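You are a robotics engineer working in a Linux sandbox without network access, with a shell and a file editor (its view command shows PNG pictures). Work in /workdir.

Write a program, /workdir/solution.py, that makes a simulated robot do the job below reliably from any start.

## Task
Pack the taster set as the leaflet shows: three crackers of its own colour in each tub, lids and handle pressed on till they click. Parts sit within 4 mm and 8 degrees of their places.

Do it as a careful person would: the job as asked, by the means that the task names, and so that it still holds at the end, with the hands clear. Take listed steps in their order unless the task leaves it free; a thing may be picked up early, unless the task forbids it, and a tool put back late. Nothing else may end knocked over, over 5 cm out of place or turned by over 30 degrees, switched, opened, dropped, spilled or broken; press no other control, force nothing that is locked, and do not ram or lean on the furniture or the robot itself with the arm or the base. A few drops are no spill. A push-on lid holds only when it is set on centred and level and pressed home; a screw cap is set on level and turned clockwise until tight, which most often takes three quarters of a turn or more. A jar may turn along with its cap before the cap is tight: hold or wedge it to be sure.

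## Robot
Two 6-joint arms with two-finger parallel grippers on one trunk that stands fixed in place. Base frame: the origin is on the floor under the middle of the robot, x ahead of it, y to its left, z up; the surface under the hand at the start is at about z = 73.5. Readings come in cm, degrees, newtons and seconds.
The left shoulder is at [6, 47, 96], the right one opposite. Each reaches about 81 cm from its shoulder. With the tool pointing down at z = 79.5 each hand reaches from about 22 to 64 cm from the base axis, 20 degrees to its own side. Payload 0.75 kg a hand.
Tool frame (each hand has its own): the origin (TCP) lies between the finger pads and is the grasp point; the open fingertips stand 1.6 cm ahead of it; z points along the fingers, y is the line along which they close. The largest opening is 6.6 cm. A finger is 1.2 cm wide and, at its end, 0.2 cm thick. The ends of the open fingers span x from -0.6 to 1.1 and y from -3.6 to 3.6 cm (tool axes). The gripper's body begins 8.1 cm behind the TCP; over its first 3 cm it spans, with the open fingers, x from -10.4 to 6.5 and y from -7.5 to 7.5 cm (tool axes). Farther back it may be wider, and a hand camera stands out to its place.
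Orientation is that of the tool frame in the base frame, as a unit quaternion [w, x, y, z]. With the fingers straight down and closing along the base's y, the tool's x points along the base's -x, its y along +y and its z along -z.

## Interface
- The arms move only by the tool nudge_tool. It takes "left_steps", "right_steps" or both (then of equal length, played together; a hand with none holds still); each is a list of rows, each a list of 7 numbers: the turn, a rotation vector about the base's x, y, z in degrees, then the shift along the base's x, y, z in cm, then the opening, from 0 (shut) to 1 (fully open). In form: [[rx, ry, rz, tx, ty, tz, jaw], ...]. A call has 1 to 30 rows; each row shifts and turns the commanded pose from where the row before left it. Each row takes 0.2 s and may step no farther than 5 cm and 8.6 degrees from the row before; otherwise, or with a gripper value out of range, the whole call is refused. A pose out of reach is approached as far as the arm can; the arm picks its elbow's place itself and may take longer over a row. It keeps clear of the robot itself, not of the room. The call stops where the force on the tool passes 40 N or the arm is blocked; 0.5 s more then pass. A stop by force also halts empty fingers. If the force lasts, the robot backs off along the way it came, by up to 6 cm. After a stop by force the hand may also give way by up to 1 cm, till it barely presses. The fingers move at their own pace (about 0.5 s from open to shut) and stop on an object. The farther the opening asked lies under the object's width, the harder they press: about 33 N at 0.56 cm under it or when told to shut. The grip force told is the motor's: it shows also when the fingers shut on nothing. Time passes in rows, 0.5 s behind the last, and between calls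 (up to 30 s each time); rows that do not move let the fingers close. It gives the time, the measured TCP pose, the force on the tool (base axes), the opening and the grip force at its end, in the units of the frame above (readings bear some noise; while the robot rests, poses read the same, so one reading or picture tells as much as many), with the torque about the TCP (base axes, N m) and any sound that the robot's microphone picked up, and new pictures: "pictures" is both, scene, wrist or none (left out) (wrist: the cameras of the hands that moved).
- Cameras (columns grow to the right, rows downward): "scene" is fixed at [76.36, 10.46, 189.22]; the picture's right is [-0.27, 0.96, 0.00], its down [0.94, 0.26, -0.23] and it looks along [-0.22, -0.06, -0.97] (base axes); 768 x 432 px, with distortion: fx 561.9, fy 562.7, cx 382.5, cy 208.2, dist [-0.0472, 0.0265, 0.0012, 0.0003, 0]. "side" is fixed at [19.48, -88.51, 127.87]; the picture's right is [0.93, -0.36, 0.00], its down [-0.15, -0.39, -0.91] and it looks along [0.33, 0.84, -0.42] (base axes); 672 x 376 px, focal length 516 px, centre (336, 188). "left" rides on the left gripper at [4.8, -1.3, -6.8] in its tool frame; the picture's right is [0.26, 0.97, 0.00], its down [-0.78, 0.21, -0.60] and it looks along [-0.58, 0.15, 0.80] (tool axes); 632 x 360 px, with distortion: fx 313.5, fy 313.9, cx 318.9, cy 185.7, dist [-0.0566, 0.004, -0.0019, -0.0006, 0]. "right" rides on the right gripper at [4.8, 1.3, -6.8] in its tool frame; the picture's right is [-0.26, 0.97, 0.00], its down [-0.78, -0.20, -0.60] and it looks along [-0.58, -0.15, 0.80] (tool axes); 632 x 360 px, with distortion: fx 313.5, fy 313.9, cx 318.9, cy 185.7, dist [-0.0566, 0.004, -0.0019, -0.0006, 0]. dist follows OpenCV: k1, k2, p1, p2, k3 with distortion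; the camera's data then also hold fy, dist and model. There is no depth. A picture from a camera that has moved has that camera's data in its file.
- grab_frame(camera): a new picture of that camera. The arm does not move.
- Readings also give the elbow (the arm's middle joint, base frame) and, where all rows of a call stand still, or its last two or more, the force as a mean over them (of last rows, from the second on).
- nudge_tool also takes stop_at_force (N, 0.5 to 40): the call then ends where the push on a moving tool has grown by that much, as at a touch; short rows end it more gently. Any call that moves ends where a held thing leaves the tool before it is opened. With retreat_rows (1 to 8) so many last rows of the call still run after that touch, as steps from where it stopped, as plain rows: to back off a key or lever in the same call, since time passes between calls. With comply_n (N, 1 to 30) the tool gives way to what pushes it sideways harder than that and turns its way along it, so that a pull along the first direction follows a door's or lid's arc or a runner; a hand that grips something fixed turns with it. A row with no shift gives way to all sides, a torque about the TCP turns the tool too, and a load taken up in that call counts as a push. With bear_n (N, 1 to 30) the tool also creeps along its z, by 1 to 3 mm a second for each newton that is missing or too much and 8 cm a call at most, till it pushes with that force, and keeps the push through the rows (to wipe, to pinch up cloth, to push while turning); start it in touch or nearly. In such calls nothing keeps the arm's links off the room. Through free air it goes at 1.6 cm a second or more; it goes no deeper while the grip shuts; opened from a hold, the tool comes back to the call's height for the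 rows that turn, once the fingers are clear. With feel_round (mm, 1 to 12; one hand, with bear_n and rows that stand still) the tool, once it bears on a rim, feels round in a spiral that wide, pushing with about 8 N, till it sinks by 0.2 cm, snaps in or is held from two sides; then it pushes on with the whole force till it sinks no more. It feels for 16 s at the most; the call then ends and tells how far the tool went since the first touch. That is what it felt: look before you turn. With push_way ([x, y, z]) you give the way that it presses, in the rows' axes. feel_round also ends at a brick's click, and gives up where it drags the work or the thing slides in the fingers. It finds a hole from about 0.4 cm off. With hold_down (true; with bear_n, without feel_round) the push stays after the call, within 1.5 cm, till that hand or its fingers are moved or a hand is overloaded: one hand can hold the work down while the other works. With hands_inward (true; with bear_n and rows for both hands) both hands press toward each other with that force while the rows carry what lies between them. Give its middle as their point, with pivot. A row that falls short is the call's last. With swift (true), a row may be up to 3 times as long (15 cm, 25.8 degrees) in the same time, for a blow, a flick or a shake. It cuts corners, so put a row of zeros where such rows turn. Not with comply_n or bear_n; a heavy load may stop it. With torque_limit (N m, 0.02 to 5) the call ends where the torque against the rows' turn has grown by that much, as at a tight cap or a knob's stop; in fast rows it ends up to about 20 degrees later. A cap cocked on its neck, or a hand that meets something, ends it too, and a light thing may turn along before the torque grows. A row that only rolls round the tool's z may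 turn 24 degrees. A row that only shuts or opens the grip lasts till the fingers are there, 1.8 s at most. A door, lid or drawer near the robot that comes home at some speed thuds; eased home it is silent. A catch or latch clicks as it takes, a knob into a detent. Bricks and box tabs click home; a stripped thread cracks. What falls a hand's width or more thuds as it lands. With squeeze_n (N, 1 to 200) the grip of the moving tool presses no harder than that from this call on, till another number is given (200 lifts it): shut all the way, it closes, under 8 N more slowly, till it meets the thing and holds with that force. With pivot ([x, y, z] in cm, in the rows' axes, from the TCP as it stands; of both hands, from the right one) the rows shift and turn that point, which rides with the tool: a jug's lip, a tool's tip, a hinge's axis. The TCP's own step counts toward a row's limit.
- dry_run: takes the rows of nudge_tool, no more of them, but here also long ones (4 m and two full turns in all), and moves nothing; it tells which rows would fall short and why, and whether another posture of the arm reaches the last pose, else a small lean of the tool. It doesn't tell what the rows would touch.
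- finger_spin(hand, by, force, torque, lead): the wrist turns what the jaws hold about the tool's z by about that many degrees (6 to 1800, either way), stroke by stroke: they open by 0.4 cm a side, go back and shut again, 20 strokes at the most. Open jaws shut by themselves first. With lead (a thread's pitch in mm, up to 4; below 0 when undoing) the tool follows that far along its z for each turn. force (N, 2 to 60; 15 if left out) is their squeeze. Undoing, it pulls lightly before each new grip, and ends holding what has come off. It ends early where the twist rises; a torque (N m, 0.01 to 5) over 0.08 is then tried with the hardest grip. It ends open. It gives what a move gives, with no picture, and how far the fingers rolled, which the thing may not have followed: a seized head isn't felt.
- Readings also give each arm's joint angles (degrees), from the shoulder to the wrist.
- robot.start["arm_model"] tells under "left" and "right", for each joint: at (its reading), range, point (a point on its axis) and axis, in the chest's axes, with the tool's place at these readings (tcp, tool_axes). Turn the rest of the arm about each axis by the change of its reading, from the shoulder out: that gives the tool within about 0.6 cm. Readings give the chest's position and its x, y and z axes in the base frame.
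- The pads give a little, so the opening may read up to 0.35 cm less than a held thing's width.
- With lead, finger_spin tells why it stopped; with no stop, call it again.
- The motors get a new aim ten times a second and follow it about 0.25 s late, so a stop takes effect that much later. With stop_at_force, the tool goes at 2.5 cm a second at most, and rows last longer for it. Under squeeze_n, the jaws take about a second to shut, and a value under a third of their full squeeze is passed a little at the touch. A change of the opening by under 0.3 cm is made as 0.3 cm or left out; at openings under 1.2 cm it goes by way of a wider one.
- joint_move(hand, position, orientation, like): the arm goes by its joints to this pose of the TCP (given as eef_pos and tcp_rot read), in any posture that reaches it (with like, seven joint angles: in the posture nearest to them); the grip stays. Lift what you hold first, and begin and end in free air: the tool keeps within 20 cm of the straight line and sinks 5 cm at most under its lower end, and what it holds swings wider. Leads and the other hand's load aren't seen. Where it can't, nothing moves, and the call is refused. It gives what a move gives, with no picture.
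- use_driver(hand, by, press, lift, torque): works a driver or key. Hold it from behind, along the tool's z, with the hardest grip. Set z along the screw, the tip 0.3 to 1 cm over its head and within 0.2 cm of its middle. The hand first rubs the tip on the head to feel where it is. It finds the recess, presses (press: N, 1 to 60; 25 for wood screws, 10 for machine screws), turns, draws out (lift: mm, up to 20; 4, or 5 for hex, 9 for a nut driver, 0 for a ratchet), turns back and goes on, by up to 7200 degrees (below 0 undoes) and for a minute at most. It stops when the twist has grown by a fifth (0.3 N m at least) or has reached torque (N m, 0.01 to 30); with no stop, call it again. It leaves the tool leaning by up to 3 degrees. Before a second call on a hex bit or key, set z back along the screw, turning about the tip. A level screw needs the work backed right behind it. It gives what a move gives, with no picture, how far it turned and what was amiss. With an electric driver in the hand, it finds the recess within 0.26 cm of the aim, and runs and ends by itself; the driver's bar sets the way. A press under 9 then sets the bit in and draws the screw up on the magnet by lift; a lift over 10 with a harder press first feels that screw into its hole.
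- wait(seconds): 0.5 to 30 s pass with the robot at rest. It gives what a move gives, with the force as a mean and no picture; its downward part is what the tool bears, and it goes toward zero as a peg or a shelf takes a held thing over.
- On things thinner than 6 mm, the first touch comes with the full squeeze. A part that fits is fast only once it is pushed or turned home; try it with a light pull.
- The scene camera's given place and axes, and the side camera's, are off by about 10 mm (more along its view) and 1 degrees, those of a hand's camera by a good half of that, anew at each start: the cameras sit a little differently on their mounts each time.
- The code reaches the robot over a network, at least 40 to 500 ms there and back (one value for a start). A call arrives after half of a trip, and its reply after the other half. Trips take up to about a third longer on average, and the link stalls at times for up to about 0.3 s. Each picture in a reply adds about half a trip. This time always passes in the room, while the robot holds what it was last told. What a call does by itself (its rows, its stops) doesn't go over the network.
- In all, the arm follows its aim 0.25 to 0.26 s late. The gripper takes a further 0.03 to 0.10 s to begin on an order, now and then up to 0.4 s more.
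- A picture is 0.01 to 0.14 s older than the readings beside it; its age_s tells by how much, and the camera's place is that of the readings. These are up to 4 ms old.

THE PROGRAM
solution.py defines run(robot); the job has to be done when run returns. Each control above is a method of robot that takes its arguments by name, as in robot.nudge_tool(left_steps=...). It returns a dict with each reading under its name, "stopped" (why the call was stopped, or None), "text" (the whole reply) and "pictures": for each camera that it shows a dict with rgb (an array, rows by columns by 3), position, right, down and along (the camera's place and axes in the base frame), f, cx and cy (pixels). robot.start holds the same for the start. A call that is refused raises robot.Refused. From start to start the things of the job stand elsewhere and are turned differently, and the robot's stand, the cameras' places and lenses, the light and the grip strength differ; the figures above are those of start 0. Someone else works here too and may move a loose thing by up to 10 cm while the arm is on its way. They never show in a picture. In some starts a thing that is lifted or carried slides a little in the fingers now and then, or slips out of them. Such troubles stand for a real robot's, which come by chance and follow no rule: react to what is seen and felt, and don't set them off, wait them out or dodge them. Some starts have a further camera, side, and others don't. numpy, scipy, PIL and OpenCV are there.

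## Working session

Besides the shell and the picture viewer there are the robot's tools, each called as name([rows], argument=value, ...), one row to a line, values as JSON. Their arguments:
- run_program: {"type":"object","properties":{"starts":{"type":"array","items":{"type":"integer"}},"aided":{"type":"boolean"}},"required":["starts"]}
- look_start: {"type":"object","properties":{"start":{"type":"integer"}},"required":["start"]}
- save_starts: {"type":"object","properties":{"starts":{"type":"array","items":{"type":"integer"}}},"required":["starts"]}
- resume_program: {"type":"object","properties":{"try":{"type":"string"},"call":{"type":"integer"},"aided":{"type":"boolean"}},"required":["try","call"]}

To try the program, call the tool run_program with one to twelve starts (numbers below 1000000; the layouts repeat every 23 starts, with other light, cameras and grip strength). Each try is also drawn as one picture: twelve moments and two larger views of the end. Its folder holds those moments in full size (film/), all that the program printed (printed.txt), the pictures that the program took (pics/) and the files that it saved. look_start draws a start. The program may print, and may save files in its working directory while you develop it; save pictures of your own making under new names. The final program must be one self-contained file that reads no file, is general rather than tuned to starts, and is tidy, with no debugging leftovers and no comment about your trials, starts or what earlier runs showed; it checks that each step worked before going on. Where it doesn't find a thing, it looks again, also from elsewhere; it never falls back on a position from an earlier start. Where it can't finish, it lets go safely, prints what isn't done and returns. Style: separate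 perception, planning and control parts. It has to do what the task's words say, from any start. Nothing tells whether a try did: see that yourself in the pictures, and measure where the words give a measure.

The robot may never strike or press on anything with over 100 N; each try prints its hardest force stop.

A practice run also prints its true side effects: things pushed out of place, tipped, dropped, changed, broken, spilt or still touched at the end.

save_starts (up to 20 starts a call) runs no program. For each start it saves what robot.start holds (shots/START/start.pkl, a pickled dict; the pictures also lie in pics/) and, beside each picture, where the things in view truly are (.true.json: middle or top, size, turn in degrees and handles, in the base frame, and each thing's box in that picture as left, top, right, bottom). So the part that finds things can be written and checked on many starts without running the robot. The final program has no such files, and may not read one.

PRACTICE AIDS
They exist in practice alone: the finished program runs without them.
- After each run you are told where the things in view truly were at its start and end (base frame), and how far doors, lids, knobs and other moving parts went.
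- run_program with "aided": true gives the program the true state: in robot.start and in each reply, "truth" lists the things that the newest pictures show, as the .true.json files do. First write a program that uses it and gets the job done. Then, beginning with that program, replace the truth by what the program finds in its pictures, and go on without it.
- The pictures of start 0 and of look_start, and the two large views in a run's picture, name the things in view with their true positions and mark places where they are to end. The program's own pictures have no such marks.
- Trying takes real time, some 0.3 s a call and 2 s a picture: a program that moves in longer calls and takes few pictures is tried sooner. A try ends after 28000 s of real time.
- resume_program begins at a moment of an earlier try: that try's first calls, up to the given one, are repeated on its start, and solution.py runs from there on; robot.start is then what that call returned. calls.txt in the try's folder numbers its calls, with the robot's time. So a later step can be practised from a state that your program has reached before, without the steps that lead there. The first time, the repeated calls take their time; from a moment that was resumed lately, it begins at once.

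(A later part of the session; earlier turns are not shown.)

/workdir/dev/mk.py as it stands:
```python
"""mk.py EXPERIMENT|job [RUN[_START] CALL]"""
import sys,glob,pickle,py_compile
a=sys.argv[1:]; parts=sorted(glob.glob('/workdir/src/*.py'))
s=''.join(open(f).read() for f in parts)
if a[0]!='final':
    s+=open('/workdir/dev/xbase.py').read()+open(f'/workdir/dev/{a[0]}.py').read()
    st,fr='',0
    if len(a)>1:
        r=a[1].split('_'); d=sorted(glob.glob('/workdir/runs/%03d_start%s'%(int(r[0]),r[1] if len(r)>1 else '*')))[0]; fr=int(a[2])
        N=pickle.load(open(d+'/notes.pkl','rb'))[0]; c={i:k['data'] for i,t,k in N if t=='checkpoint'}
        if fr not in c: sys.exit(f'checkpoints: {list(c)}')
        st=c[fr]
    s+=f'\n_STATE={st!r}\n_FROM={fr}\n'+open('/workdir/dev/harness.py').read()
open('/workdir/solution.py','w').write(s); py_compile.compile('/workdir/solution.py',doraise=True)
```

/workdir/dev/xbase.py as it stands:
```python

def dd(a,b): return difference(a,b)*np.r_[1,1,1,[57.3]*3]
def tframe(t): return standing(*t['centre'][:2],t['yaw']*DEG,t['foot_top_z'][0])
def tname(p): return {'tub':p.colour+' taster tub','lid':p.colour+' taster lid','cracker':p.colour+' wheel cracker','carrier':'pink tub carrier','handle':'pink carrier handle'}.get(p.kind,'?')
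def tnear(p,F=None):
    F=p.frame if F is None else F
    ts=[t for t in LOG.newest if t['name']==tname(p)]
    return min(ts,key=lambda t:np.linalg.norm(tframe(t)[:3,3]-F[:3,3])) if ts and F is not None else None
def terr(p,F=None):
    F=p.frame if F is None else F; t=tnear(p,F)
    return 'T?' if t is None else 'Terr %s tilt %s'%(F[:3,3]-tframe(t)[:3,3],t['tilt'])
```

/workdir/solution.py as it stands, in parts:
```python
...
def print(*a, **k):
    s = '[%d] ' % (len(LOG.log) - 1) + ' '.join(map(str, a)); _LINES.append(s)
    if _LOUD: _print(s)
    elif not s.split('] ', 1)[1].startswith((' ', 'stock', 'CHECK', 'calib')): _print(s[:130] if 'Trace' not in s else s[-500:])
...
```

run_program(starts=[520073,550091,11661,610007,620013,630019,640002,650008,660014,670020,680016,690022], aided=true)

```text
start 520073: the program ran to its end; ended at 714 s after 355 calls; force stops 0; side effects: none; picture: runs/036_start520073/film.png
truly, at the start (base frame, cm): pink tub carrier middle [42.5, 10.6, 74.7], turned 129.0 degrees; green taster tub middle [46.9, -40.7, 77.1], turned -33.0 degrees; green wheel cracker middle [49.2, 43.9, 74.7], turned -117.0 degrees; green wheel cracker middle [58.0, 34.4, 74.7], turned 155.0 degrees; green wheel cracker middle [58.1, 52.3, 74.7], turned -73.0 degrees; orange taster tub middle [68.5, -22.7, 77.1], turned -55.0 degrees; orange wheel cracker middle [52.8, 33.0, 74.7], turned -81.0 degrees; orange wheel cracker middle [53.0, 50.8, 74.7], turned 102.0 degrees; orange wheel cracker middle [61.5, 41.6, 74.7], turned 85.0 degrees; red taster tub middle [51.4, -13.9, 77.1], turned -127.0 degrees; red wheel cracker middle [47.7, 48.8, 74.7], turned 99.0 degrees; red wheel cracker middle [56.1, 40.2, 74.7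], turned 1.0 degrees; red wheel cracker middle [59.7, 46.7, 74.7], turned -172.0 degrees; green taster lid middle [59.2, -26.4, 74.1], turned 122.0 degrees; orange taster lid middle [63.5, -7.0, 74.1], turned -74.0 degrees; red taster lid middle [32.7, -27.1, 74.1], turned 110.0 degrees
truly, at the end (base frame, cm): pink tub carrier middle [28.2, 3.1, 74.7], turned 90.0 degrees; green taster tub middle [28.1, -4.1, 77.8], turned 22.0 degrees; green wheel cracker middle [27.1, -4.2, 77.5], turned -33.0 degrees; green wheel cracker middle [28.6, -4.0, 75.4], turned 85.0 degrees; green wheel cracker middle [29.0, -4.1, 77.6], turned -128.0 degrees; orange taster tub middle [28.1, 3.2, 77.8], turned 13.0 degrees; orange wheel cracker middle [28.0, 3.3, 75.4], turned -129.0 degrees; orange wheel cracker middle [27.7, 3.0, 77.1], turned 32.0 degrees; orange wheel cracker middle [27.8, 3.4, 78.7], turned 51.0 degrees; red taster tub middle [28.3, 10.4, 77.8], turned -83.0 degrees; red wheel cracker middle [27.7, 11.0, 76.0], turned 49.0 degrees; red wheel cracker middle [28.9, 9.7, 76.0], turned 83.0 degrees; red wheel cracker middle [28.0, 10.6, 78.1], turned 129.0 degrees; green taster lid middle [28.1, -4.1, 81.2], turned 163.0 degrees; orange taster lid middle [28.1, 3.2, 81.2], turned 24.0 degrees; red taster lid middle [28.3, 10.4, 81.2], turned 81.0 degrees
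[355] The taster set is packed.
[355] real s 772 cpu 30

start 550091: the program ran to its end; ended at 735 s after 363 calls; force stops 0; side effects: none; picture: runs/036_start550091/film.png
truly, at the start (base frame, cm): pink tub carrier middle [59.4, 6.0, 74.7], turned 86.0 degrees; green taster tub middle [62.2, -13.9, 77.1], turned 137.0 degrees; green wheel cracker middle [51.0, 42.8, 74.7], turned -126.0 degrees; green wheel cracker middle [58.2, 32.0, 74.7], turned 147.0 degrees; green wheel cracker middle [61.0, 49.7, 74.7], turned -81.0 degrees; orange taster tub middle [52.6, -31.6, 77.1], turned 73.0 degrees; orange wheel cracker middle [52.9, 31.5, 74.7], turned -90.0 degrees; orange wheel cracker middle [55.7, 48.9, 74.7], turned 93.0 degrees; orange wheel cracker middle [62.8, 38.6, 74.7], turned 77.0 degrees; red taster tub middle [38.0, -17.9, 77.1], turned 106.0 degrees; red wheel cracker middle [50.2, 47.8, 74.7], turned 90.0 degrees; red wheel cracker middle [57.3, 38.0, 74.7], turned -8.0 degrees; red wheel cracker middle [61.8, 43.9, 74.7], turned 179.0 degrees; green taster lid middle [72.2, -38.8, 74.1], turned -146.0 degrees; orange taster lid middle [46.1, -12.7, 74.1], turned -84.0 degrees; red taster lid middle [63.5, -26.7, 74.1], turned 80.0 degrees
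truly, at the end (base frame, cm): pink tub carrier middle [30.6, 2.7, 74.7], turned 90.0 degrees; green taster tub middle [30.6, -4.5, 77.8], turned -169.0 degrees; green wheel cracker middle [30.6, -5.5, 77.3], turned -179.0 degrees; green wheel cracker middle [30.6, -4.0, 75.4], turned 119.0 degrees; green wheel cracker middle [30.7, -3.6, 77.6], turned -177.0 degrees; orange taster tub middle [30.7, 2.7, 77.8], turned 119.0 degrees; orange wheel cracker middle [30.8, 2.5, 75.4], turned -134.0 degrees; orange wheel cracker middle [31.4, 3.6, 78.9], turned -39.0 degrees; orange wheel cracker middle [30.4, 2.2, 77.1], turned 48.0 degrees; red taster tub middle [30.7, 9.9, 77.8], turned 145.0 degrees; red wheel cracker middle [29.8, 9.6, 77.6], turned 61.0 degrees; red wheel cracker middle [30.9, 10.1, 75.4], turned -61.0 degrees; red wheel cracker middle [31.6, 10.1, 77.6], turned 120.0 degrees; green taster lid middle [30.6, -4.5, 81.2], turned -70.0 degrees; orange taster lid middle [30.7, 2.7, 81.2], turned -60.0 degrees; red taster lid middle [30.7, 9.9, 81.2], turned 126.0 degrees
[363] The taster set is packed.
[363] real s 778 cpu 30

start 11661: the program ran to its end; ended at 682 s after 371 calls; force stops 0; side effects: none; picture: runs/036_start11661/film.png
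truly, at the start (base frame, cm): pink tub carrier middle [59.4, 6.0, 74.7], turned 86.0 degrees; green taster tub middle [62.2, -13.9, 77.1], turned 137.0 degrees; green wheel cracker middle [51.0, 42.8, 74.7], turned -126.0 degrees; green wheel cracker middle [58.2, 32.0, 74.7], turned 147.0 degrees; green wheel cracker middle [61.0, 49.7, 74.7], turned -81.0 degrees; orange taster tub middle [52.6, -31.6, 77.1], turned 73.0 degrees; orange wheel cracker middle [52.9, 31.5, 74.7], turned -90.0 degrees; orange wheel cracker middle [55.7, 48.9, 74.7], turned 93.0 degrees; orange wheel cracker middle [62.8, 38.6, 74.7], turned 77.0 degrees; red taster tub middle [38.0, -17.9, 77.1], turned 106.0 degrees; red wheel cracker middle [50.2, 47.8, 74.7], turned 90.0 degrees; red wheel cracker middle [57.3, 38.0, 74.7], turned -8.0 degrees; red wheel cracker middle [61.8, 43.9, 74.7], turned 179.0 degrees; green taster lid middle [72.2, -38.8, 74.1], turned -146.0 degrees; orange taster lid middle [46.1, -12.7, 74.1], turned -84.0 degrees; red taster lid middle [63.5, -26.7, 74.1], turned 80.0 degrees
truly, at the end (base frame, cm): pink tub carrier middle [30.6, 2.8, 74.7], turned 90.0 degrees; green taster tub middle [30.5, -4.4, 77.8], turned 136.0 degrees; green wheel cracker middle [30.8, -3.9, 75.4], turned -148.0 degrees; green wheel cracker middle [30.0, -5.3, 77.3], turned 152.0 degrees; green wheel cracker middle [31.1, -4.0, 77.6], turned -25.0 degrees; orange taster tub middle [30.6, 2.7, 77.8], turned 120.0 degrees; orange wheel cracker middle [31.6, 2.9, 77.4], turned -98.0 degrees; orange wheel cracker middle [29.7, 2.3, 77.6], turned 114.0 degrees; orange wheel cracker middle [30.1, 2.9, 75.4], turned 53.0 degrees; red taster tub middle [30.6, 10.1, 77.8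], turned 125.0 degrees; red wheel cracker middle [30.9, 10.2, 77.1], turned 40.0 degrees; red wheel cracker middle [30.3, 10.2, 75.4], turned -65.0 degrees; green taster lid middle [30.5, -4.4, 81.2], turned -68.0 degrees; orange taster lid middle [30.6, 2.7, 81.2], turned -61.0 degrees; red taster lid middle [30.6, 10.1, 81.2], turned 127.0 degrees; pink carrier handle middle [30.6, 2.8, 80.2], turned -90.0 degrees
[51] !! MOVED red taster tub [38.0, -17.9, 77.1] 106.0 [39.1, -11.8, 77.1] 106.0 0
[371] The taster set is packed.
[371] real s 713 cpu 27

start 610007: the program ran to its end; ended at 686 s after 365 calls; force stops 0; side effects: none; picture: runs/036_start610007/film.png
truly, at the start (base frame, cm): pink tub carrier middle [44.7, 6.6, 74.7], turned -6.0 degrees; green taster tub middle [71.8, -32.3, 77.1], turned -70.0 degrees; green wheel cracker middle [52.6, 35.9, 74.7], turned -120.0 degrees; green wheel cracker middle [60.8, 25.9, 74.7], turned 152.0 degrees; green wheel cracker middle [61.9, 43.7, 74.7], turned -76.0 degrees; orange taster tub middle [47.3, -19.3, 77.1], turned 60.0 degrees; orange wheel cracker middle [55.6, 24.8, 74.7], turned -84.0 degrees; orange wheel cracker middle [56.7, 42.5, 74.7], turned 98.0 degrees; orange wheel cracker middle [64.7, 32.9, 74.7], turned 82.0 degrees; red taster tub middle [57.4, -24.8, 77.1], turned 146.0 degrees; red wheel cracker middle [51.3, 40.8, 74.7], turned 96.0 degrees; red wheel cracker middle [59.3, 31.7, 74.7], turned -2.0 degrees; red wheel cracker middle [63.2, 38.0, 74.7], turned -175.0 degrees; green taster lid middle [57.3, -41.8, 74.1], turned -29.0 degrees; orange taster lid middle [66.6, -21.1, 74.1], turned -121.0 degrees; red taster lid middle [54.9, -6.4, 74.1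], turned 90.0 degrees
truly, at the end (base frame, cm): pink tub carrier middle [28.5, 2.6, 74.7], turned -90.0 degrees; green taster tub middle [28.4, 9.8, 77.8], turned -2.0 degrees; green wheel cracker middle [27.9, 10.0, 75.4], turned -129.0 degrees; green wheel cracker middle [29.0, 9.6, 77.1], turned 86.0 degrees; green wheel cracker middle [27.8, 9.9, 78.7], turned -106.0 degrees; orange taster tub middle [28.5, 2.6, 77.8], turned 91.0 degrees; orange wheel cracker middle [28.0, 2.5, 75.4], turned 38.0 degrees; orange wheel cracker middle [29.3, 2.8, 77.0], turned 95.0 degrees; orange wheel cracker middle [27.7, 2.3, 78.5], turned 46.0 degrees; red taster tub middle [28.7, -4.5, 77.8], turned -175.0 degrees; red wheel cracker middle [28.3, -5.2, 75.8], turned 28.0 degrees; red wheel cracker middle [29.1, -3.8, 76.5], turned -43.0 degrees; red wheel cracker middle [28.7, -5.1, 78.2], turned 133.0 degrees; green taster lid middle [28.4, 9.8, 81.2], turned 33.0 degrees; orange taster lid middle [28.5, 2.6, 81.2], turned -78.0 degrees; red taster lid middle [28.7, -4.5, 81.2], turned 113.0 degrees
[365] The taster set is packed.
[365] real s 733 cpu 31

start 620013: the program ran to its end; ended at 882 s after 389 calls; force stops 0; side effects: none; picture: runs/036_start620013/film.png
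truly, at the start (base frame, cm): pink tub carrier middle [56.3, 2.2, 74.7], turned -90.0 degrees; green taster tub middle [57.0, -27.8, 77.1], turned 166.0 degrees; green wheel cracker middle [51.9, 37.4, 74.7], turned -131.0 degrees; green wheel cracker middle [58.1, 26.0, 74.7], turned 141.0 degrees; green wheel cracker middle [62.5, 43.4, 74.7], turned -87.0 degrees; orange taster tub middle [38.5, -12.7, 77.1], turned 55.0 degrees; orange wheel cracker middle [52.7, 25.9, 74.7], turned -95.0 degrees; orange wheel cracker middle [57.2, 43.1, 74.7], turned 88.0 degrees; orange wheel cracker middle [63.2, 32.2, 74.7], turned 71.0 degrees; red taster tub middle [45.0, 5.6, 77.1], turned -104.0 degrees; red wheel cracker middle [51.5, 42.5, 74.7], turned 85.0 degrees; red wheel cracker middle [57.7, 32.1, 74.7], turned -13.0 degrees; red wheel cracker middle [62.7, 37.5, 74.7], turned 174.0 degrees; green taster lid middle [59.3, -36.5, 74.1], turned -2.0 degrees; orange taster lid middle [57.2, -19.1, 74.1], turned -131.0 degrees; red taster lid middle [38.9, -22.8, 74.1], turned -151.0 degrees
truly, at the end (base frame, cm): pink tub carrier middle [28.9, 2.8, 74.7], turned -90.0 degrees; green taster tub middle [28.9, 10.0, 77.8], turned -147.0 degrees; green wheel cracker middle [29.6, 10.7, 76.0], turned 135.0 degrees; green wheel cracker middle [28.2, 9.6, 76.0], turned 134.0 degrees; green wheel cracker middle [28.5, 10.0, 78.2], turned -106.0 degrees; orange taster tub middle [28.8, 2.7, 77.8], turned 72.0 degrees; orange wheel cracker middle [28.1, 2.2, 78.5], turned -118.0 degrees; orange wheel cracker middle [29.1, 2.8, 75.4], turned 27.0 degrees; orange wheel cracker middle [29.3, 3.1, 77.1], turned 58.0 degrees; red taster tub middle [28.8, -4.4, 77.8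], turned -124.0 degrees; red wheel cracker middle [28.5, -5.2, 76.0], turned -14.0 degrees; red wheel cracker middle [29.2, -3.6, 76.0], turned -32.0 degrees; red wheel cracker middle [29.1, -4.7, 78.1], turned 134.0 degrees; green taster lid middle [28.9, 10.0, 81.2], turned 55.0 degrees; orange taster lid middle [28.8, 2.7, 81.2], turned -94.0 degrees; red taster lid middle [28.8, -4.4, 81.2], turned -127.0 degrees
[26] !! MOVED pink tub carrier [56.3, 2.2, 74.7] -90.0 [53.5, 6.6, 74.8] -92.0 0
[26] Packing the green tub: the carrier is not where it was.
[27] !! MOVED pink tub carrier [53.5, 6.6, 74.8] -92.0 [52.9, 7.4, 74.7] -93.0 0
[328] !! SLID red lid [-0.36 -0.06  0.2  -0.26  5.03  0.03]
[389] The taster set is packed.
[389] real s 900 cpu 38

start 630019: the program ran to its end; ended at 789 s after 360 calls; force stops 0; side effects: none; picture: runs/036_start630019/film.png
truly, at the start (base frame, cm): pink tub carrier middle [45.4, 13.1, 74.7], turned 174.0 degrees; green taster tub middle [43.7, -32.6, 77.1], turned 169.0 degrees; green wheel cracker middle [43.3, 36.8, 74.7], turned -114.0 degrees; green wheel cracker middle [52.6, 27.7, 74.7], turned 159.0 degrees; green wheel cracker middle [51.6, 45.6, 74.7], turned -69.0 degrees; orange taster tub middle [49.3, 1.6, 77.1], turned -83.0 degrees; orange wheel cracker middle [47.5, 26.1, 74.7], turned -78.0 degrees; orange wheel cracker middle [46.6, 43.8, 74.7], turned 105.0 degrees; orange wheel cracker middle [55.6, 35.1, 74.7], turned 89.0 degrees; red taster tub middle [56.2, -9.1, 77.1], turned 132.0 degrees; red wheel cracker middle [41.4, 41.5, 74.7], turned 102.0 degrees; red wheel cracker middle [50.4, 33.4, 74.7], turned 4.0 degrees; red wheel cracker middle [53.6, 40.1, 74.7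], turned -169.0 degrees; green taster lid middle [47.1, -41.7, 74.1], turned -176.0 degrees; orange taster lid middle [54.2, -21.9, 74.1], turned 34.0 degrees; red taster lid middle [59.7, -32.1, 74.1], turned 144.0 degrees
truly, at the end (base frame, cm): pink tub carrier middle [29.1, 2.9, 74.7], turned 90.0 degrees; green taster tub middle [29.2, -4.3, 77.8], turned -152.0 degrees; green wheel cracker middle [28.3, -4.4, 77.5], turned 59.0 degrees; green wheel cracker middle [29.7, -3.9, 75.8], turned -176.0 degrees; green wheel cracker middle [29.9, -4.7, 78.1], turned -115.0 degrees; orange taster tub middle [29.2, 2.8, 77.8], turned -111.0 degrees; orange wheel cracker middle [29.5, 2.4, 75.4], turned -111.0 degrees; orange wheel cracker middle [29.1, 1.9, 78.5], turned 44.0 degrees; orange wheel cracker middle [29.3, 3.4, 77.1], turned -26.0 degrees; red taster tub middle [29.0, 10.1, 77.8], turned 164.0 degrees; red wheel cracker middle [29.0, 10.1, 78.7], turned 53.0 degrees; red wheel cracker middle [28.9, 10.0, 75.4], turned -38.0 degrees; red wheel cracker middle [29.3, 9.6, 77.1], turned 160.0 degrees; green taster lid middle [29.2, -4.3, 81.2], turned -122.0 degrees; orange taster lid middle [29.2, 2.8, 81.2], turned 72.0 degrees; red taster lid middle [29.0, 10.1, 81.2], turned -164.0 degrees
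[360] The taster set is packed.
[360] real s 820 cpu 33

start 640002: the program ran to its end; ended at 750 s after 375 calls; force stops 0; side effects: none; picture: runs/036_start640002/film.png
truly, at the start (base frame, cm): pink tub carrier middle [48.7, 8.3, 74.7], turned 22.0 degrees; green taster tub middle [48.3, -43.8, 77.1], turned -150.0 degrees; green wheel cracker middle [42.0, 39.5, 74.7], turned -150.0 degrees; green wheel cracker middle [44.3, 26.8, 74.7], turned 123.0 degrees; green wheel cracker middle [54.0, 41.8, 74.7], turned -105.0 degrees; orange taster tub middle [56.6, -6.0, 77.1], turned -130.0 degrees; orange wheel cracker middle [39.2, 28.4, 74.7], turned -113.0 degrees; orange wheel cracker middle [48.9, 43.3, 74.7], turned 69.0 degrees; orange wheel cracker middle [51.2, 31.0, 74.7], turned 53.0 degrees; red taster tub middle [56.3, -24.1, 77.1], turned 23.0 degrees; red wheel cracker middle [43.3, 44.4, 74.7], turned 66.0 degrees; red wheel cracker middle [45.9, 32.6, 74.7], turned -31.0 degrees; red wheel cracker middle [52.4, 36.2, 74.7], turned 156.0 degrees; green taster lid middle [61.9, -35.3, 74.1], turned 16.0 degrees; orange taster lid middle [73.9, -28.4, 74.1], turned -163.0 degrees; red taster lid middle [66.9, -17.8, 74.1], turned -145.0 degrees
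truly, at the end (base frame, cm): pink tub carrier middle [29.3, 3.0, 74.7], turned -89.0 degrees; green taster tub middle [29.3, 10.1, 77.8], turned -85.0 degrees; green wheel cracker middle [29.1, 9.6, 77.1], turned 134.0 degrees; green wheel cracker middle [29.6, 10.6, 75.4], turned -49.0 degrees; orange taster tub middle [29.3, 3.1, 77.8], turned -91.0 degrees; orange wheel cracker middle [29.5, 3.1, 75.4], turned -146.0 degrees; orange wheel cracker middle [30.1, 3.5, 78.5], turned -21.0 degrees; orange wheel cracker middle [28.7, 2.8, 77.1], turned 3.0 degrees; red taster tub middle [29.5, -4.1, 77.8], turned 61.0 degrees; red wheel cracker middle [28.6, -3.5, 78.1], turned 36.0 degrees; red wheel cracker middle [30.1, -4.7, 77.0], turned -68.0 degrees; red wheel cracker middle [29.1, -3.8, 75.4], turned 156.0 degrees; green taster lid middle [29.3, 10.1, 81.2], turned 73.0 degrees; orange taster lid middle [29.3, 3.1, 81.2], turned -65.0 degrees; red taster lid middle [29.5, -4.1, 81.2], turned -71.0 degrees; pink carrier handle middle [29.3, 3.0, 80.2], turned -89.0 degrees
[375] The taster set is packed.
[375] real s 762 cpu 31

start 650008: the program ran to its end; ended at 722 s after 347 calls; force stops 0; side effects: none; picture: runs/036_start650008/film.png
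truly, at the start (base frame, cm): pink tub carrier middle [41.2, -6.8, 74.7], turned -176.0 degrees; green taster tub middle [64.3, -12.2, 77.1], turned 146.0 degrees; green wheel cracker middle [50.6, 39.3, 74.7], turned -122.0 degrees; green wheel cracker middle [58.5, 29.0, 74.7], turned 151.0 degrees; green wheel cracker middle [60.1, 46.9, 74.7], turned -77.0 degrees; orange taster tub middle [52.1, -41.0, 77.1], turned 174.0 degrees; orange wheel cracker middle [53.2, 28.1, 74.7], turned -86.0 degrees; orange wheel cracker middle [54.9, 45.7, 74.7], turned 97.0 degrees; orange wheel cracker middle [62.6, 35.9, 74.7], turned 81.0 degrees; red taster tub middle [48.1, 13.7, 77.1], turned 129.0 degrees; red wheel cracker middle [49.4, 44.2, 74.7], turned 94.0 degrees; red wheel cracker middle [57.2, 34.9, 74.7], turned -4.0 degrees; red wheel cracker middle [61.3, 41.1, 74.7], turned -177.0 degrees; green taster lid middle [73.2, -22.8, 74.1], turned 39.0 degrees; orange taster lid middle [53.4, -24.4, 74.1], turned 169.0 degrees; red taster lid middle [67.7, -33.1, 74.1], turned -24.0 degrees
truly, at the end (base frame, cm): pink tub carrier middle [29.3, 2.3, 74.7], turned -90.0 degrees; green taster tub middle [29.4, 9.5, 77.8], turned -168.0 degrees; green wheel cracker middle [29.4, 9.3, 75.4], turned -153.0 degrees; green wheel cracker middle [30.2, 9.0, 78.5], turned 151.0 degrees; green wheel cracker middle [29.0, 9.9, 77.1], turned -103.0 degrees; orange taster tub middle [29.3, 2.3, 77.8], turned -130.0 degrees; orange wheel cracker middle [28.7, 2.1, 77.1], turned -89.0 degrees; orange wheel cracker middle [29.8, 2.4, 75.4], turned 41.0 degrees; red taster tub middle [29.3, -4.8, 77.8], turned 101.0 degrees; red wheel cracker middle [29.3, -5.4, 77.1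], turned 21.0 degrees; red wheel cracker middle [29.4, -4.3, 75.4], turned -115.0 degrees; red wheel cracker middle [29.3, -3.9, 78.5], turned 129.0 degrees; green taster lid middle [29.4, 9.5, 81.2], turned 147.0 degrees; orange taster lid middle [29.3, 2.3, 81.2], turned -149.0 degrees; red taster lid middle [29.3, -4.8, 81.2], turned 25.0 degrees; pink carrier handle middle [29.3, 2.3, 80.2], turned -90.0 degrees
[347] The taster set is packed.
[347] real s 764 cpu 30

start 660014: the program ran to its end; ended at 679 s after 373 calls; force stops 0; side effects: none; picture: runs/036_start660014/film.png
truly, at the start (base frame, cm): pink tub carrier middle [55.1, 8.9, 74.7], turned -87.0 degrees; green taster tub middle [62.5, -23.9, 77.1], turned 62.0 degrees; green wheel cracker middle [49.4, 42.0, 74.7], turned -141.0 degrees; green wheel cracker middle [53.6, 29.8, 74.7], turned 131.0 degrees; green wheel cracker middle [60.9, 46.1, 74.7], turned -97.0 degrees; orange taster tub middle [74.1, -38.9, 77.1], turned 146.0 degrees; orange wheel cracker middle [48.3, 30.6, 74.7], turned -105.0 degrees; orange wheel cracker middle [55.7, 46.7, 74.7], turned 78.0 degrees; orange wheel cracker middle [59.7, 34.9, 74.7], turned 61.0 degrees; red taster tub middle [48.4, -12.8, 77.1], turned -56.0 degrees; red wheel cracker middle [50.0, 47.1, 74.7], turned 75.0 degrees; red wheel cracker middle [54.2, 35.8, 74.7], turned -23.0 degrees; red wheel cracker middle [60.2, 40.2, 74.7], turned 164.0 degrees; green taster lid middle [63.7, -39.0, 74.1], turned 14.0 degrees; orange taster lid middle [41.8, 7.9, 74.1], turned 36.0 degrees; red taster lid middle [34.9, -27.7, 74.1], turned -167.0 degrees
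truly, at the end (base frame, cm): pink tub carrier middle [29.0, 2.8, 74.7], turned -87.0 degrees; green taster tub middle [28.6, 10.0, 77.8], turned 119.0 degrees; green wheel cracker middle [29.4, 9.4, 77.5], turned -118.0 degrees; green wheel cracker middle [28.4, 10.5, 75.4], turned 83.0 degrees; green wheel cracker middle [27.8, 10.4, 77.6], turned -133.0 degrees; orange taster tub middle [29.1, 2.8, 77.8], turned -119.0 degrees; orange wheel cracker middle [28.6, 2.6, 75.4], turned -142.0 degrees; orange wheel cracker middle [28.2, 2.5, 78.5], turned 16.0 degrees; orange wheel cracker middle [29.6, 3.0, 77.1], turned 131.0 degrees; red taster tub middle [29.4, -4.5, 77.8], turned -35.0 degrees; red wheel cracker middle [28.8, -4.2, 77.1], turned 124.0 degrees; red wheel cracker middle [28.8, -4.4, 75.4], turned -81.0 degrees; red wheel cracker middle [30.3, -5.1, 78.8], turned 61.0 degrees; green taster lid middle [28.6, 10.0, 81.2], turned 75.0 degrees; orange taster lid middle [29.1, 2.8, 81.2], turned 21.0 degrees; red taster lid middle [29.4, -4.5, 81.2], turned -139.0 degrees
[373] The taster set is packed.
[373] real s 718 cpu 33

start 670020: the program ran to its end; ended at 689 s after 369 calls; force stops 0; side effects: none; picture: runs/036_start670020/film.png
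truly, at the start (base frame, cm): pink tub carrier middle [58.0, -0.4, 74.7], turned -90.0 degrees; green taster tub middle [38.3, -26.1, 77.1], turned -18.0 degrees; green wheel cracker middle [51.1, 41.7, 74.7], turned -162.0 degrees; green wheel cracker middle [50.7, 28.8, 74.7], turned 111.0 degrees; green wheel cracker middle [63.3, 41.4, 74.7], turned -117.0 degrees; orange taster tub middle [57.6, -19.1, 77.1], turned 8.0 degrees; orange wheel cracker middle [46.0, 31.5, 74.7], turned -126.0 degrees; orange wheel cracker middle [58.6, 43.9, 74.7], turned 57.0 degrees; orange wheel cracker middle [58.2, 31.4, 74.7], turned 41.0 degrees; red taster tub middle [44.8, -1.9, 77.1], turned -71.0 degrees; red wheel cracker middle [53.4, 46.3, 74.7], turned 54.0 degrees; red wheel cracker middle [53.4, 34.2, 74.7], turned -44.0 degrees; red wheel cracker middle [60.5, 36.3, 74.7], turned 143.0 degrees; green taster lid middle [38.0, -15.1, 74.1], turned 120.0 degrees; orange taster lid middle [55.6, -46.6, 74.1], turned 37.0 degrees; red taster lid middle [58.7, -29.3, 74.1], turned 137.0 degrees
truly, at the end (base frame, cm): pink tub carrier middle [30.7, 2.5, 74.7], turned -103.0 degrees; green taster tub middle [32.2, 9.5, 77.8], turned -22.0 degrees; green wheel cracker middle [32.9, 9.4, 77.0], turned 93.0 degrees; green wheel cracker middle [31.7, 9.6, 75.4], turned -123.0 degrees; green wheel cracker middle [31.7, 9.9, 78.7], turned -163.0 degrees; orange taster tub middle [30.8, 2.5, 77.8], turned 48.0 degrees; orange wheel cracker middle [30.1, 2.9, 75.8], turned -105.0 degrees; orange wheel cracker middle [29.8, 2.9, 78.4], turned 65.0 degrees; orange wheel cracker middle [31.5, 2.1, 76.5], turned -65.0 degrees; red taster tub middle [29.1, -4.3, 77.8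], turned -60.0 degrees; red wheel cracker middle [29.3, -5.2, 78.5], turned -4.0 degrees; red wheel cracker middle [29.1, -3.9, 75.4], turned 79.0 degrees; red wheel cracker middle [29.0, -3.8, 77.1], turned -59.0 degrees; green taster lid middle [32.2, 9.5, 81.2], turned 100.0 degrees; orange taster lid middle [30.8, 2.5, 81.2], turned 99.0 degrees; red taster lid middle [29.1, -4.3, 81.2], turned -176.0 degrees
[369] The taster set is packed.
[369] real s 737 cpu 28

start 680016: the program ran to its end; ended at 793 s after 361 calls; force stops 0; side effects: none; picture: runs/036_start680016/film.png
truly, at the start (base frame, cm): pink tub carrier middle [55.7, 1.2, 74.7], turned -95.0 degrees; green taster tub middle [40.8, -5.8, 77.1], turned 173.0 degrees; green wheel cracker middle [52.1, 39.0, 74.7], turned -135.0 degrees; green wheel cracker middle [57.5, 27.3, 74.7], turned 138.0 degrees; green wheel cracker middle [63.0, 44.3, 74.7], turned -90.0 degrees; orange taster tub middle [35.3, -22.4, 77.1], turned 68.0 degrees; orange wheel cracker middle [52.2, 27.5, 74.7], turned -98.0 degrees; orange wheel cracker middle [57.7, 44.4, 74.7], turned 84.0 degrees; orange wheel cracker middle [63.1, 33.1, 74.7], turned 68.0 degrees; red taster tub middle [46.2, -35.9, 77.1], turned -53.0 degrees; red wheel cracker middle [52.0, 44.1, 74.7], turned 81.0 degrees; red wheel cracker middle [57.5, 33.3, 74.7], turned -17.0 degrees; red wheel cracker middle [62.9, 38.4, 74.7], turned 170.0 degrees; green taster lid middle [44.7, -24.0, 74.1], turned 26.0 degrees; orange taster lid middle [52.8, -45.6, 74.1], turned -12.0 degrees; red taster lid middle [60.3, -23.5, 74.1], turned 34.0 degrees
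truly, at the end (base frame, cm): pink tub carrier middle [27.7, 5.9, 74.7], turned 90.0 degrees; green taster tub middle [27.7, -1.4, 77.8], turned -172.0 degrees; green wheel cracker middle [28.3, -1.3, 77.1], turned -58.0 degrees; green wheel cracker middle [27.4, -1.7, 75.4], turned 85.0 degrees; green wheel cracker middle [26.9, -1.4, 78.6], turned -144.0 degrees; orange taster tub middle [27.7, 5.8, 77.8], turned 96.0 degrees; orange wheel cracker middle [27.5, 5.7, 75.4], turned -136.0 degrees; orange wheel cracker middle [27.0, 5.2, 78.5], turned 11.0 degrees; orange wheel cracker middle [28.0, 6.2, 77.1], turned -120.0 degrees; red taster tub middle [27.7, 13.0, 77.8], turned 50.0 degrees; red wheel cracker middle [26.8, 13.2, 78.6], turned 35.0 degrees; red wheel cracker middle [27.5, 13.0, 75.4], turned -59.0 degrees; red wheel cracker middle [28.2, 13.0, 77.1], turned 171.0 degrees; green taster lid middle [27.7, -1.4, 81.2], turned 60.0 degrees; orange taster lid middle [27.7, 5.8, 81.2], turned 54.0 degrees; red taster lid middle [27.7, 13.0, 81.2], turned 81.0 degrees
[361] The taster set is packed.
[361] real s 810 cpu 28

start 690022: the program ran to its end; ended at 774 s after 354 calls; force stops 0; side effects: none; picture: runs/036_start690022/film.png
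truly, at the start (base frame, cm): pink tub carrier middle [46.8, 8.3, 74.7], turned 165.0 degrees; green taster tub middle [55.2, -28.6, 77.1], turned 59.0 degrees; green wheel cracker middle [47.8, 35.0, 74.7], turned -137.0 degrees; green wheel cracker middle [52.8, 23.0, 74.7], turned 136.0 degrees; green wheel cracker middle [58.9, 39.9, 74.7], turned -92.0 degrees; orange taster tub middle [38.0, -24.5, 77.1], turned 130.0 degrees; orange wheel cracker middle [47.5, 23.5, 74.7], turned -101.0 degrees; orange wheel cracker middle [53.6, 40.1, 74.7], turned 82.0 degrees; orange wheel cracker middle [58.5, 28.7, 74.7], turned 66.0 degrees; red taster tub middle [40.7, -9.8, 77.1], turned 27.0 degrees; red wheel cracker middle [47.9, 40.0, 74.7], turned 79.0 degrees; red wheel cracker middle [53.0, 29.1, 74.7], turned -19.0 degrees; red wheel cracker middle [58.6, 34.0, 74.7], turned 168.0 degrees; green taster lid middle [52.9, -5.9, 74.1], turned -103.0 degrees; orange taster lid middle [57.4, -14.7, 74.1], turned 104.0 degrees; red taster lid middle [73.3, -37.9, 74.1], turned 82.0 degrees
truly, at the end (base frame, cm): pink tub carrier middle [29.1, 2.8, 74.7], turned 90.0 degrees; green taster tub middle [29.1, -4.4, 77.8], turned 99.0 degrees; green wheel cracker middle [28.1, -4.2, 77.3], turned -102.0 degrees; green wheel cracker middle [29.6, -4.7, 75.4], turned 51.0 degrees; green wheel cracker middle [29.8, -5.0, 77.6], turned -106.0 degrees; orange taster tub middle [29.1, 2.8, 77.8], turned 160.0 degrees; orange wheel cracker middle [29.2, 2.7, 75.4], turned -136.0 degrees; orange wheel cracker middle [30.0, 2.5, 78.5], turned 30.0 degrees; orange wheel cracker middle [28.5, 2.8, 77.1], turned 52.0 degrees; red taster tub middle [29.0, 10.0, 77.8],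 turned 47.0 degrees; red wheel cracker middle [29.4, 9.5, 78.7], turned 36.0 degrees; red wheel cracker middle [28.9, 9.5, 75.4], turned -70.0 degrees; red wheel cracker middle [28.9, 10.5, 77.1], turned -174.0 degrees; green taster lid middle [29.1, -4.4, 81.2], turned -83.0 degrees; orange taster lid middle [29.1, 2.8, 81.2], turned 146.0 degrees; red taster lid middle [29.0, 10.0, 81.2], turned 143.0 degrees
[265] !! MOVED orange taster lid [57.4, -14.7, 74.1] 104.0 [58.5, -21.1, 74.1] 105.0 0
[266] !! MOVED orange taster lid [58.5, -21.1, 74.1] 105.0 [58.7, -22.7, 74.1] 105.0 0
[354] The taster set is packed.
[354] real s 793 cpu 30
```

View /workdir/runs/036_start520073/film.png

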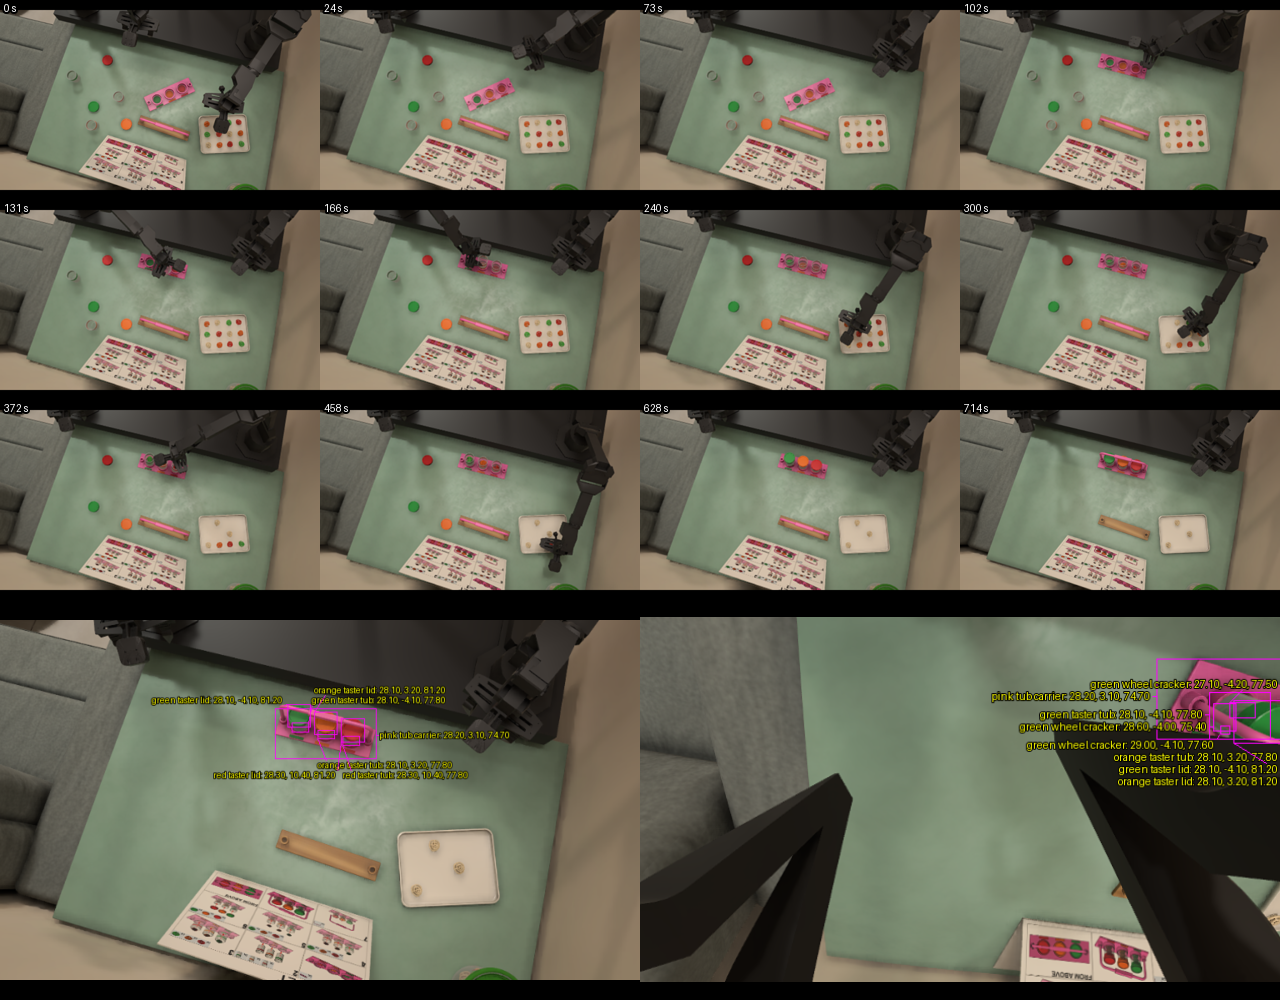

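```bash
cd /workdir && ls runs | grep 035; for d in runs/036_*; do echo $d $(grep -c "arrive" $d/dbg.txt) $(grep "IN \[" $d/dbg.txt | tail -1 | cut -c1-200); done
```

```text
runs/036_start11661 2 [365] IN []
runs/036_start520073 0 [349] IN []
runs/036_start550091 0 [357] IN []
runs/036_start610007 1 [359] IN []
runs/036_start620013 2 [383] IN []
runs/036_start630019 1 [354] IN []
runs/036_start640002 2 [369] IN []
runs/036_start650008 0 [341] IN []
runs/036_start660014 0 [367] IN []
runs/036_start670020 0 [363] IN []
runs/036_start680016 0 [355] IN []
runs/036_start690022 0 [348] IN []
```

```bash
cd /workdir && python dev/mk.py final && python - <<'E'
import ast,re,collections
s=open('solution.py').read(); t=ast.parse(s)
names=collections.Counter(n.id for n in ast.walk(t) if isinstance(n,ast.Name) and isinstance(n.ctx,ast.Load))
attrs=collections.Counter(n.attr for n in ast.walk(t) if isinstance(n,ast.Attribute) and isinstance(n.ctx,ast.Load))
for n in t.body:
    if isinstance(n,(ast.FunctionDef,ast.ClassDef)):
        if not names[n.name]: print('unused',n.name)
        if isinstance(n,ast.ClassDef):
            for m in n.body:
                if isinstance(m,ast.FunctionDef) and not attrs[m.name] and not m.name.startswith('__'): print('unused method',n.name,m.name)
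    elif isinstance(n,ast.Assign):
        for x in ast.walk(n.targets[0]):
            if isinstance(x,ast.Name) and not names[x.id]: print('unused const',x.id)
for n in ast.walk(t):
    if isinstance(n,ast.Attribute) and isinstance(n.ctx,ast.Store) and not attrs[n.attr]: print('unused attr',n.attr)
    if isinstance(n,ast.FunctionDef):
        loads={x.id for x in ast.walk(n) if isinstance(x,ast.Name) and isinstance(x.ctx,ast.Load)}
        st={x.id for x in ast.walk(n) if isinstance(x,ast.Name) and isinstance(x.ctx,ast.Store)}|{a.arg for a in n.args.args}
        u=st-loads-{'_','self'}
        if u: print('unused local',n.name,u)
        top={m.name for m in t.body if isinstance(m,(ast.FunctionDef,ast.ClassDef))}
        if st&top: print('shadows',n.name,st&top)
for i,l in enumerate(s.split('\n'),1):
    if len(l)>120: print(i,len(l),l.strip()[:140])
print(len(s.split('\n')))
E
```

```text
unused const TUB_FOOT
unused const TUB_FLOOR
unused stand_edges
unused run
shadows beside {'posts'}
shadows clearance {'posts'}
shadows crowding {'posts'}
shadows lift_needed {'posts'}
shadows sweep {'first'}
shadows route {'posts'}
shadows free_route {'posts'}
shadows lookout {'posts'}
shadows costed {'posts'}
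shadows holds {'posts'}
shadows plan_transfer {'posts'}
shadows plan_press {'posts'}
shadows plan_set_aside {'posts'}
shadows plan_carrier {'posts'}
shadows plan_showing {'posts'}
shadows plan_handover {'posts'}
shadows banded {'beside'}
shadows arrive {'attempt'}
shadows made_clear {'posts'}
shadows survey {'posts'}
609 123 return [Edges(points[np.argmax(flat @ outward.T, 0)], np.cross(ray, outward), tint=colour, inside=middle, shaded=True)]
786 122 discs = {colour: flat.mean(flat.share(colour) - 0.5 * pink, np.hypot(*flat.stencil(1.6)) < 1.6) for colour in COLOURS}
877 125 painted = part.kind == "tub" or view.share(part.colour, apply(fit.frame, disc(0.6 * part.radius, part.height))) > 0.6
901 128 shift, twist, points, sure = {"tub": (1.0, 8, 30, 0.75), "lid": (1.0, 3, 30, 0.75), "handle": (0.6, 2, 60, 0.65)}[part.kind]
933 121 fit = max((fit_edges(views, frame, edges, np.r_[1, 1, 0.2, [3 * DEG] * 3], HANDLE_REACHES) for frame in leaning),
1260 122 sights = [axes @ [back, aside * np.sign(camera[1]), 1] for back, aside in ((-0.36, 0.22), (-0.25, 0.3), (-0.3, -0.5))]
2069 122 giver.held = need(locate_held([view], handle, giver.pose, giver.held), "the handle is not to be seen in the hand")
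2149 122 need(any_of(locate_on_tub(view, lid, bench.socket(colour)) for view in views), f"the {lid} is not to be seen")
2150 125 handle = need(locate_standing_handle(views, bench.handle.frame, BOSS_TOP - PLATE[2]), "the handle is not to be seen")
2182
```

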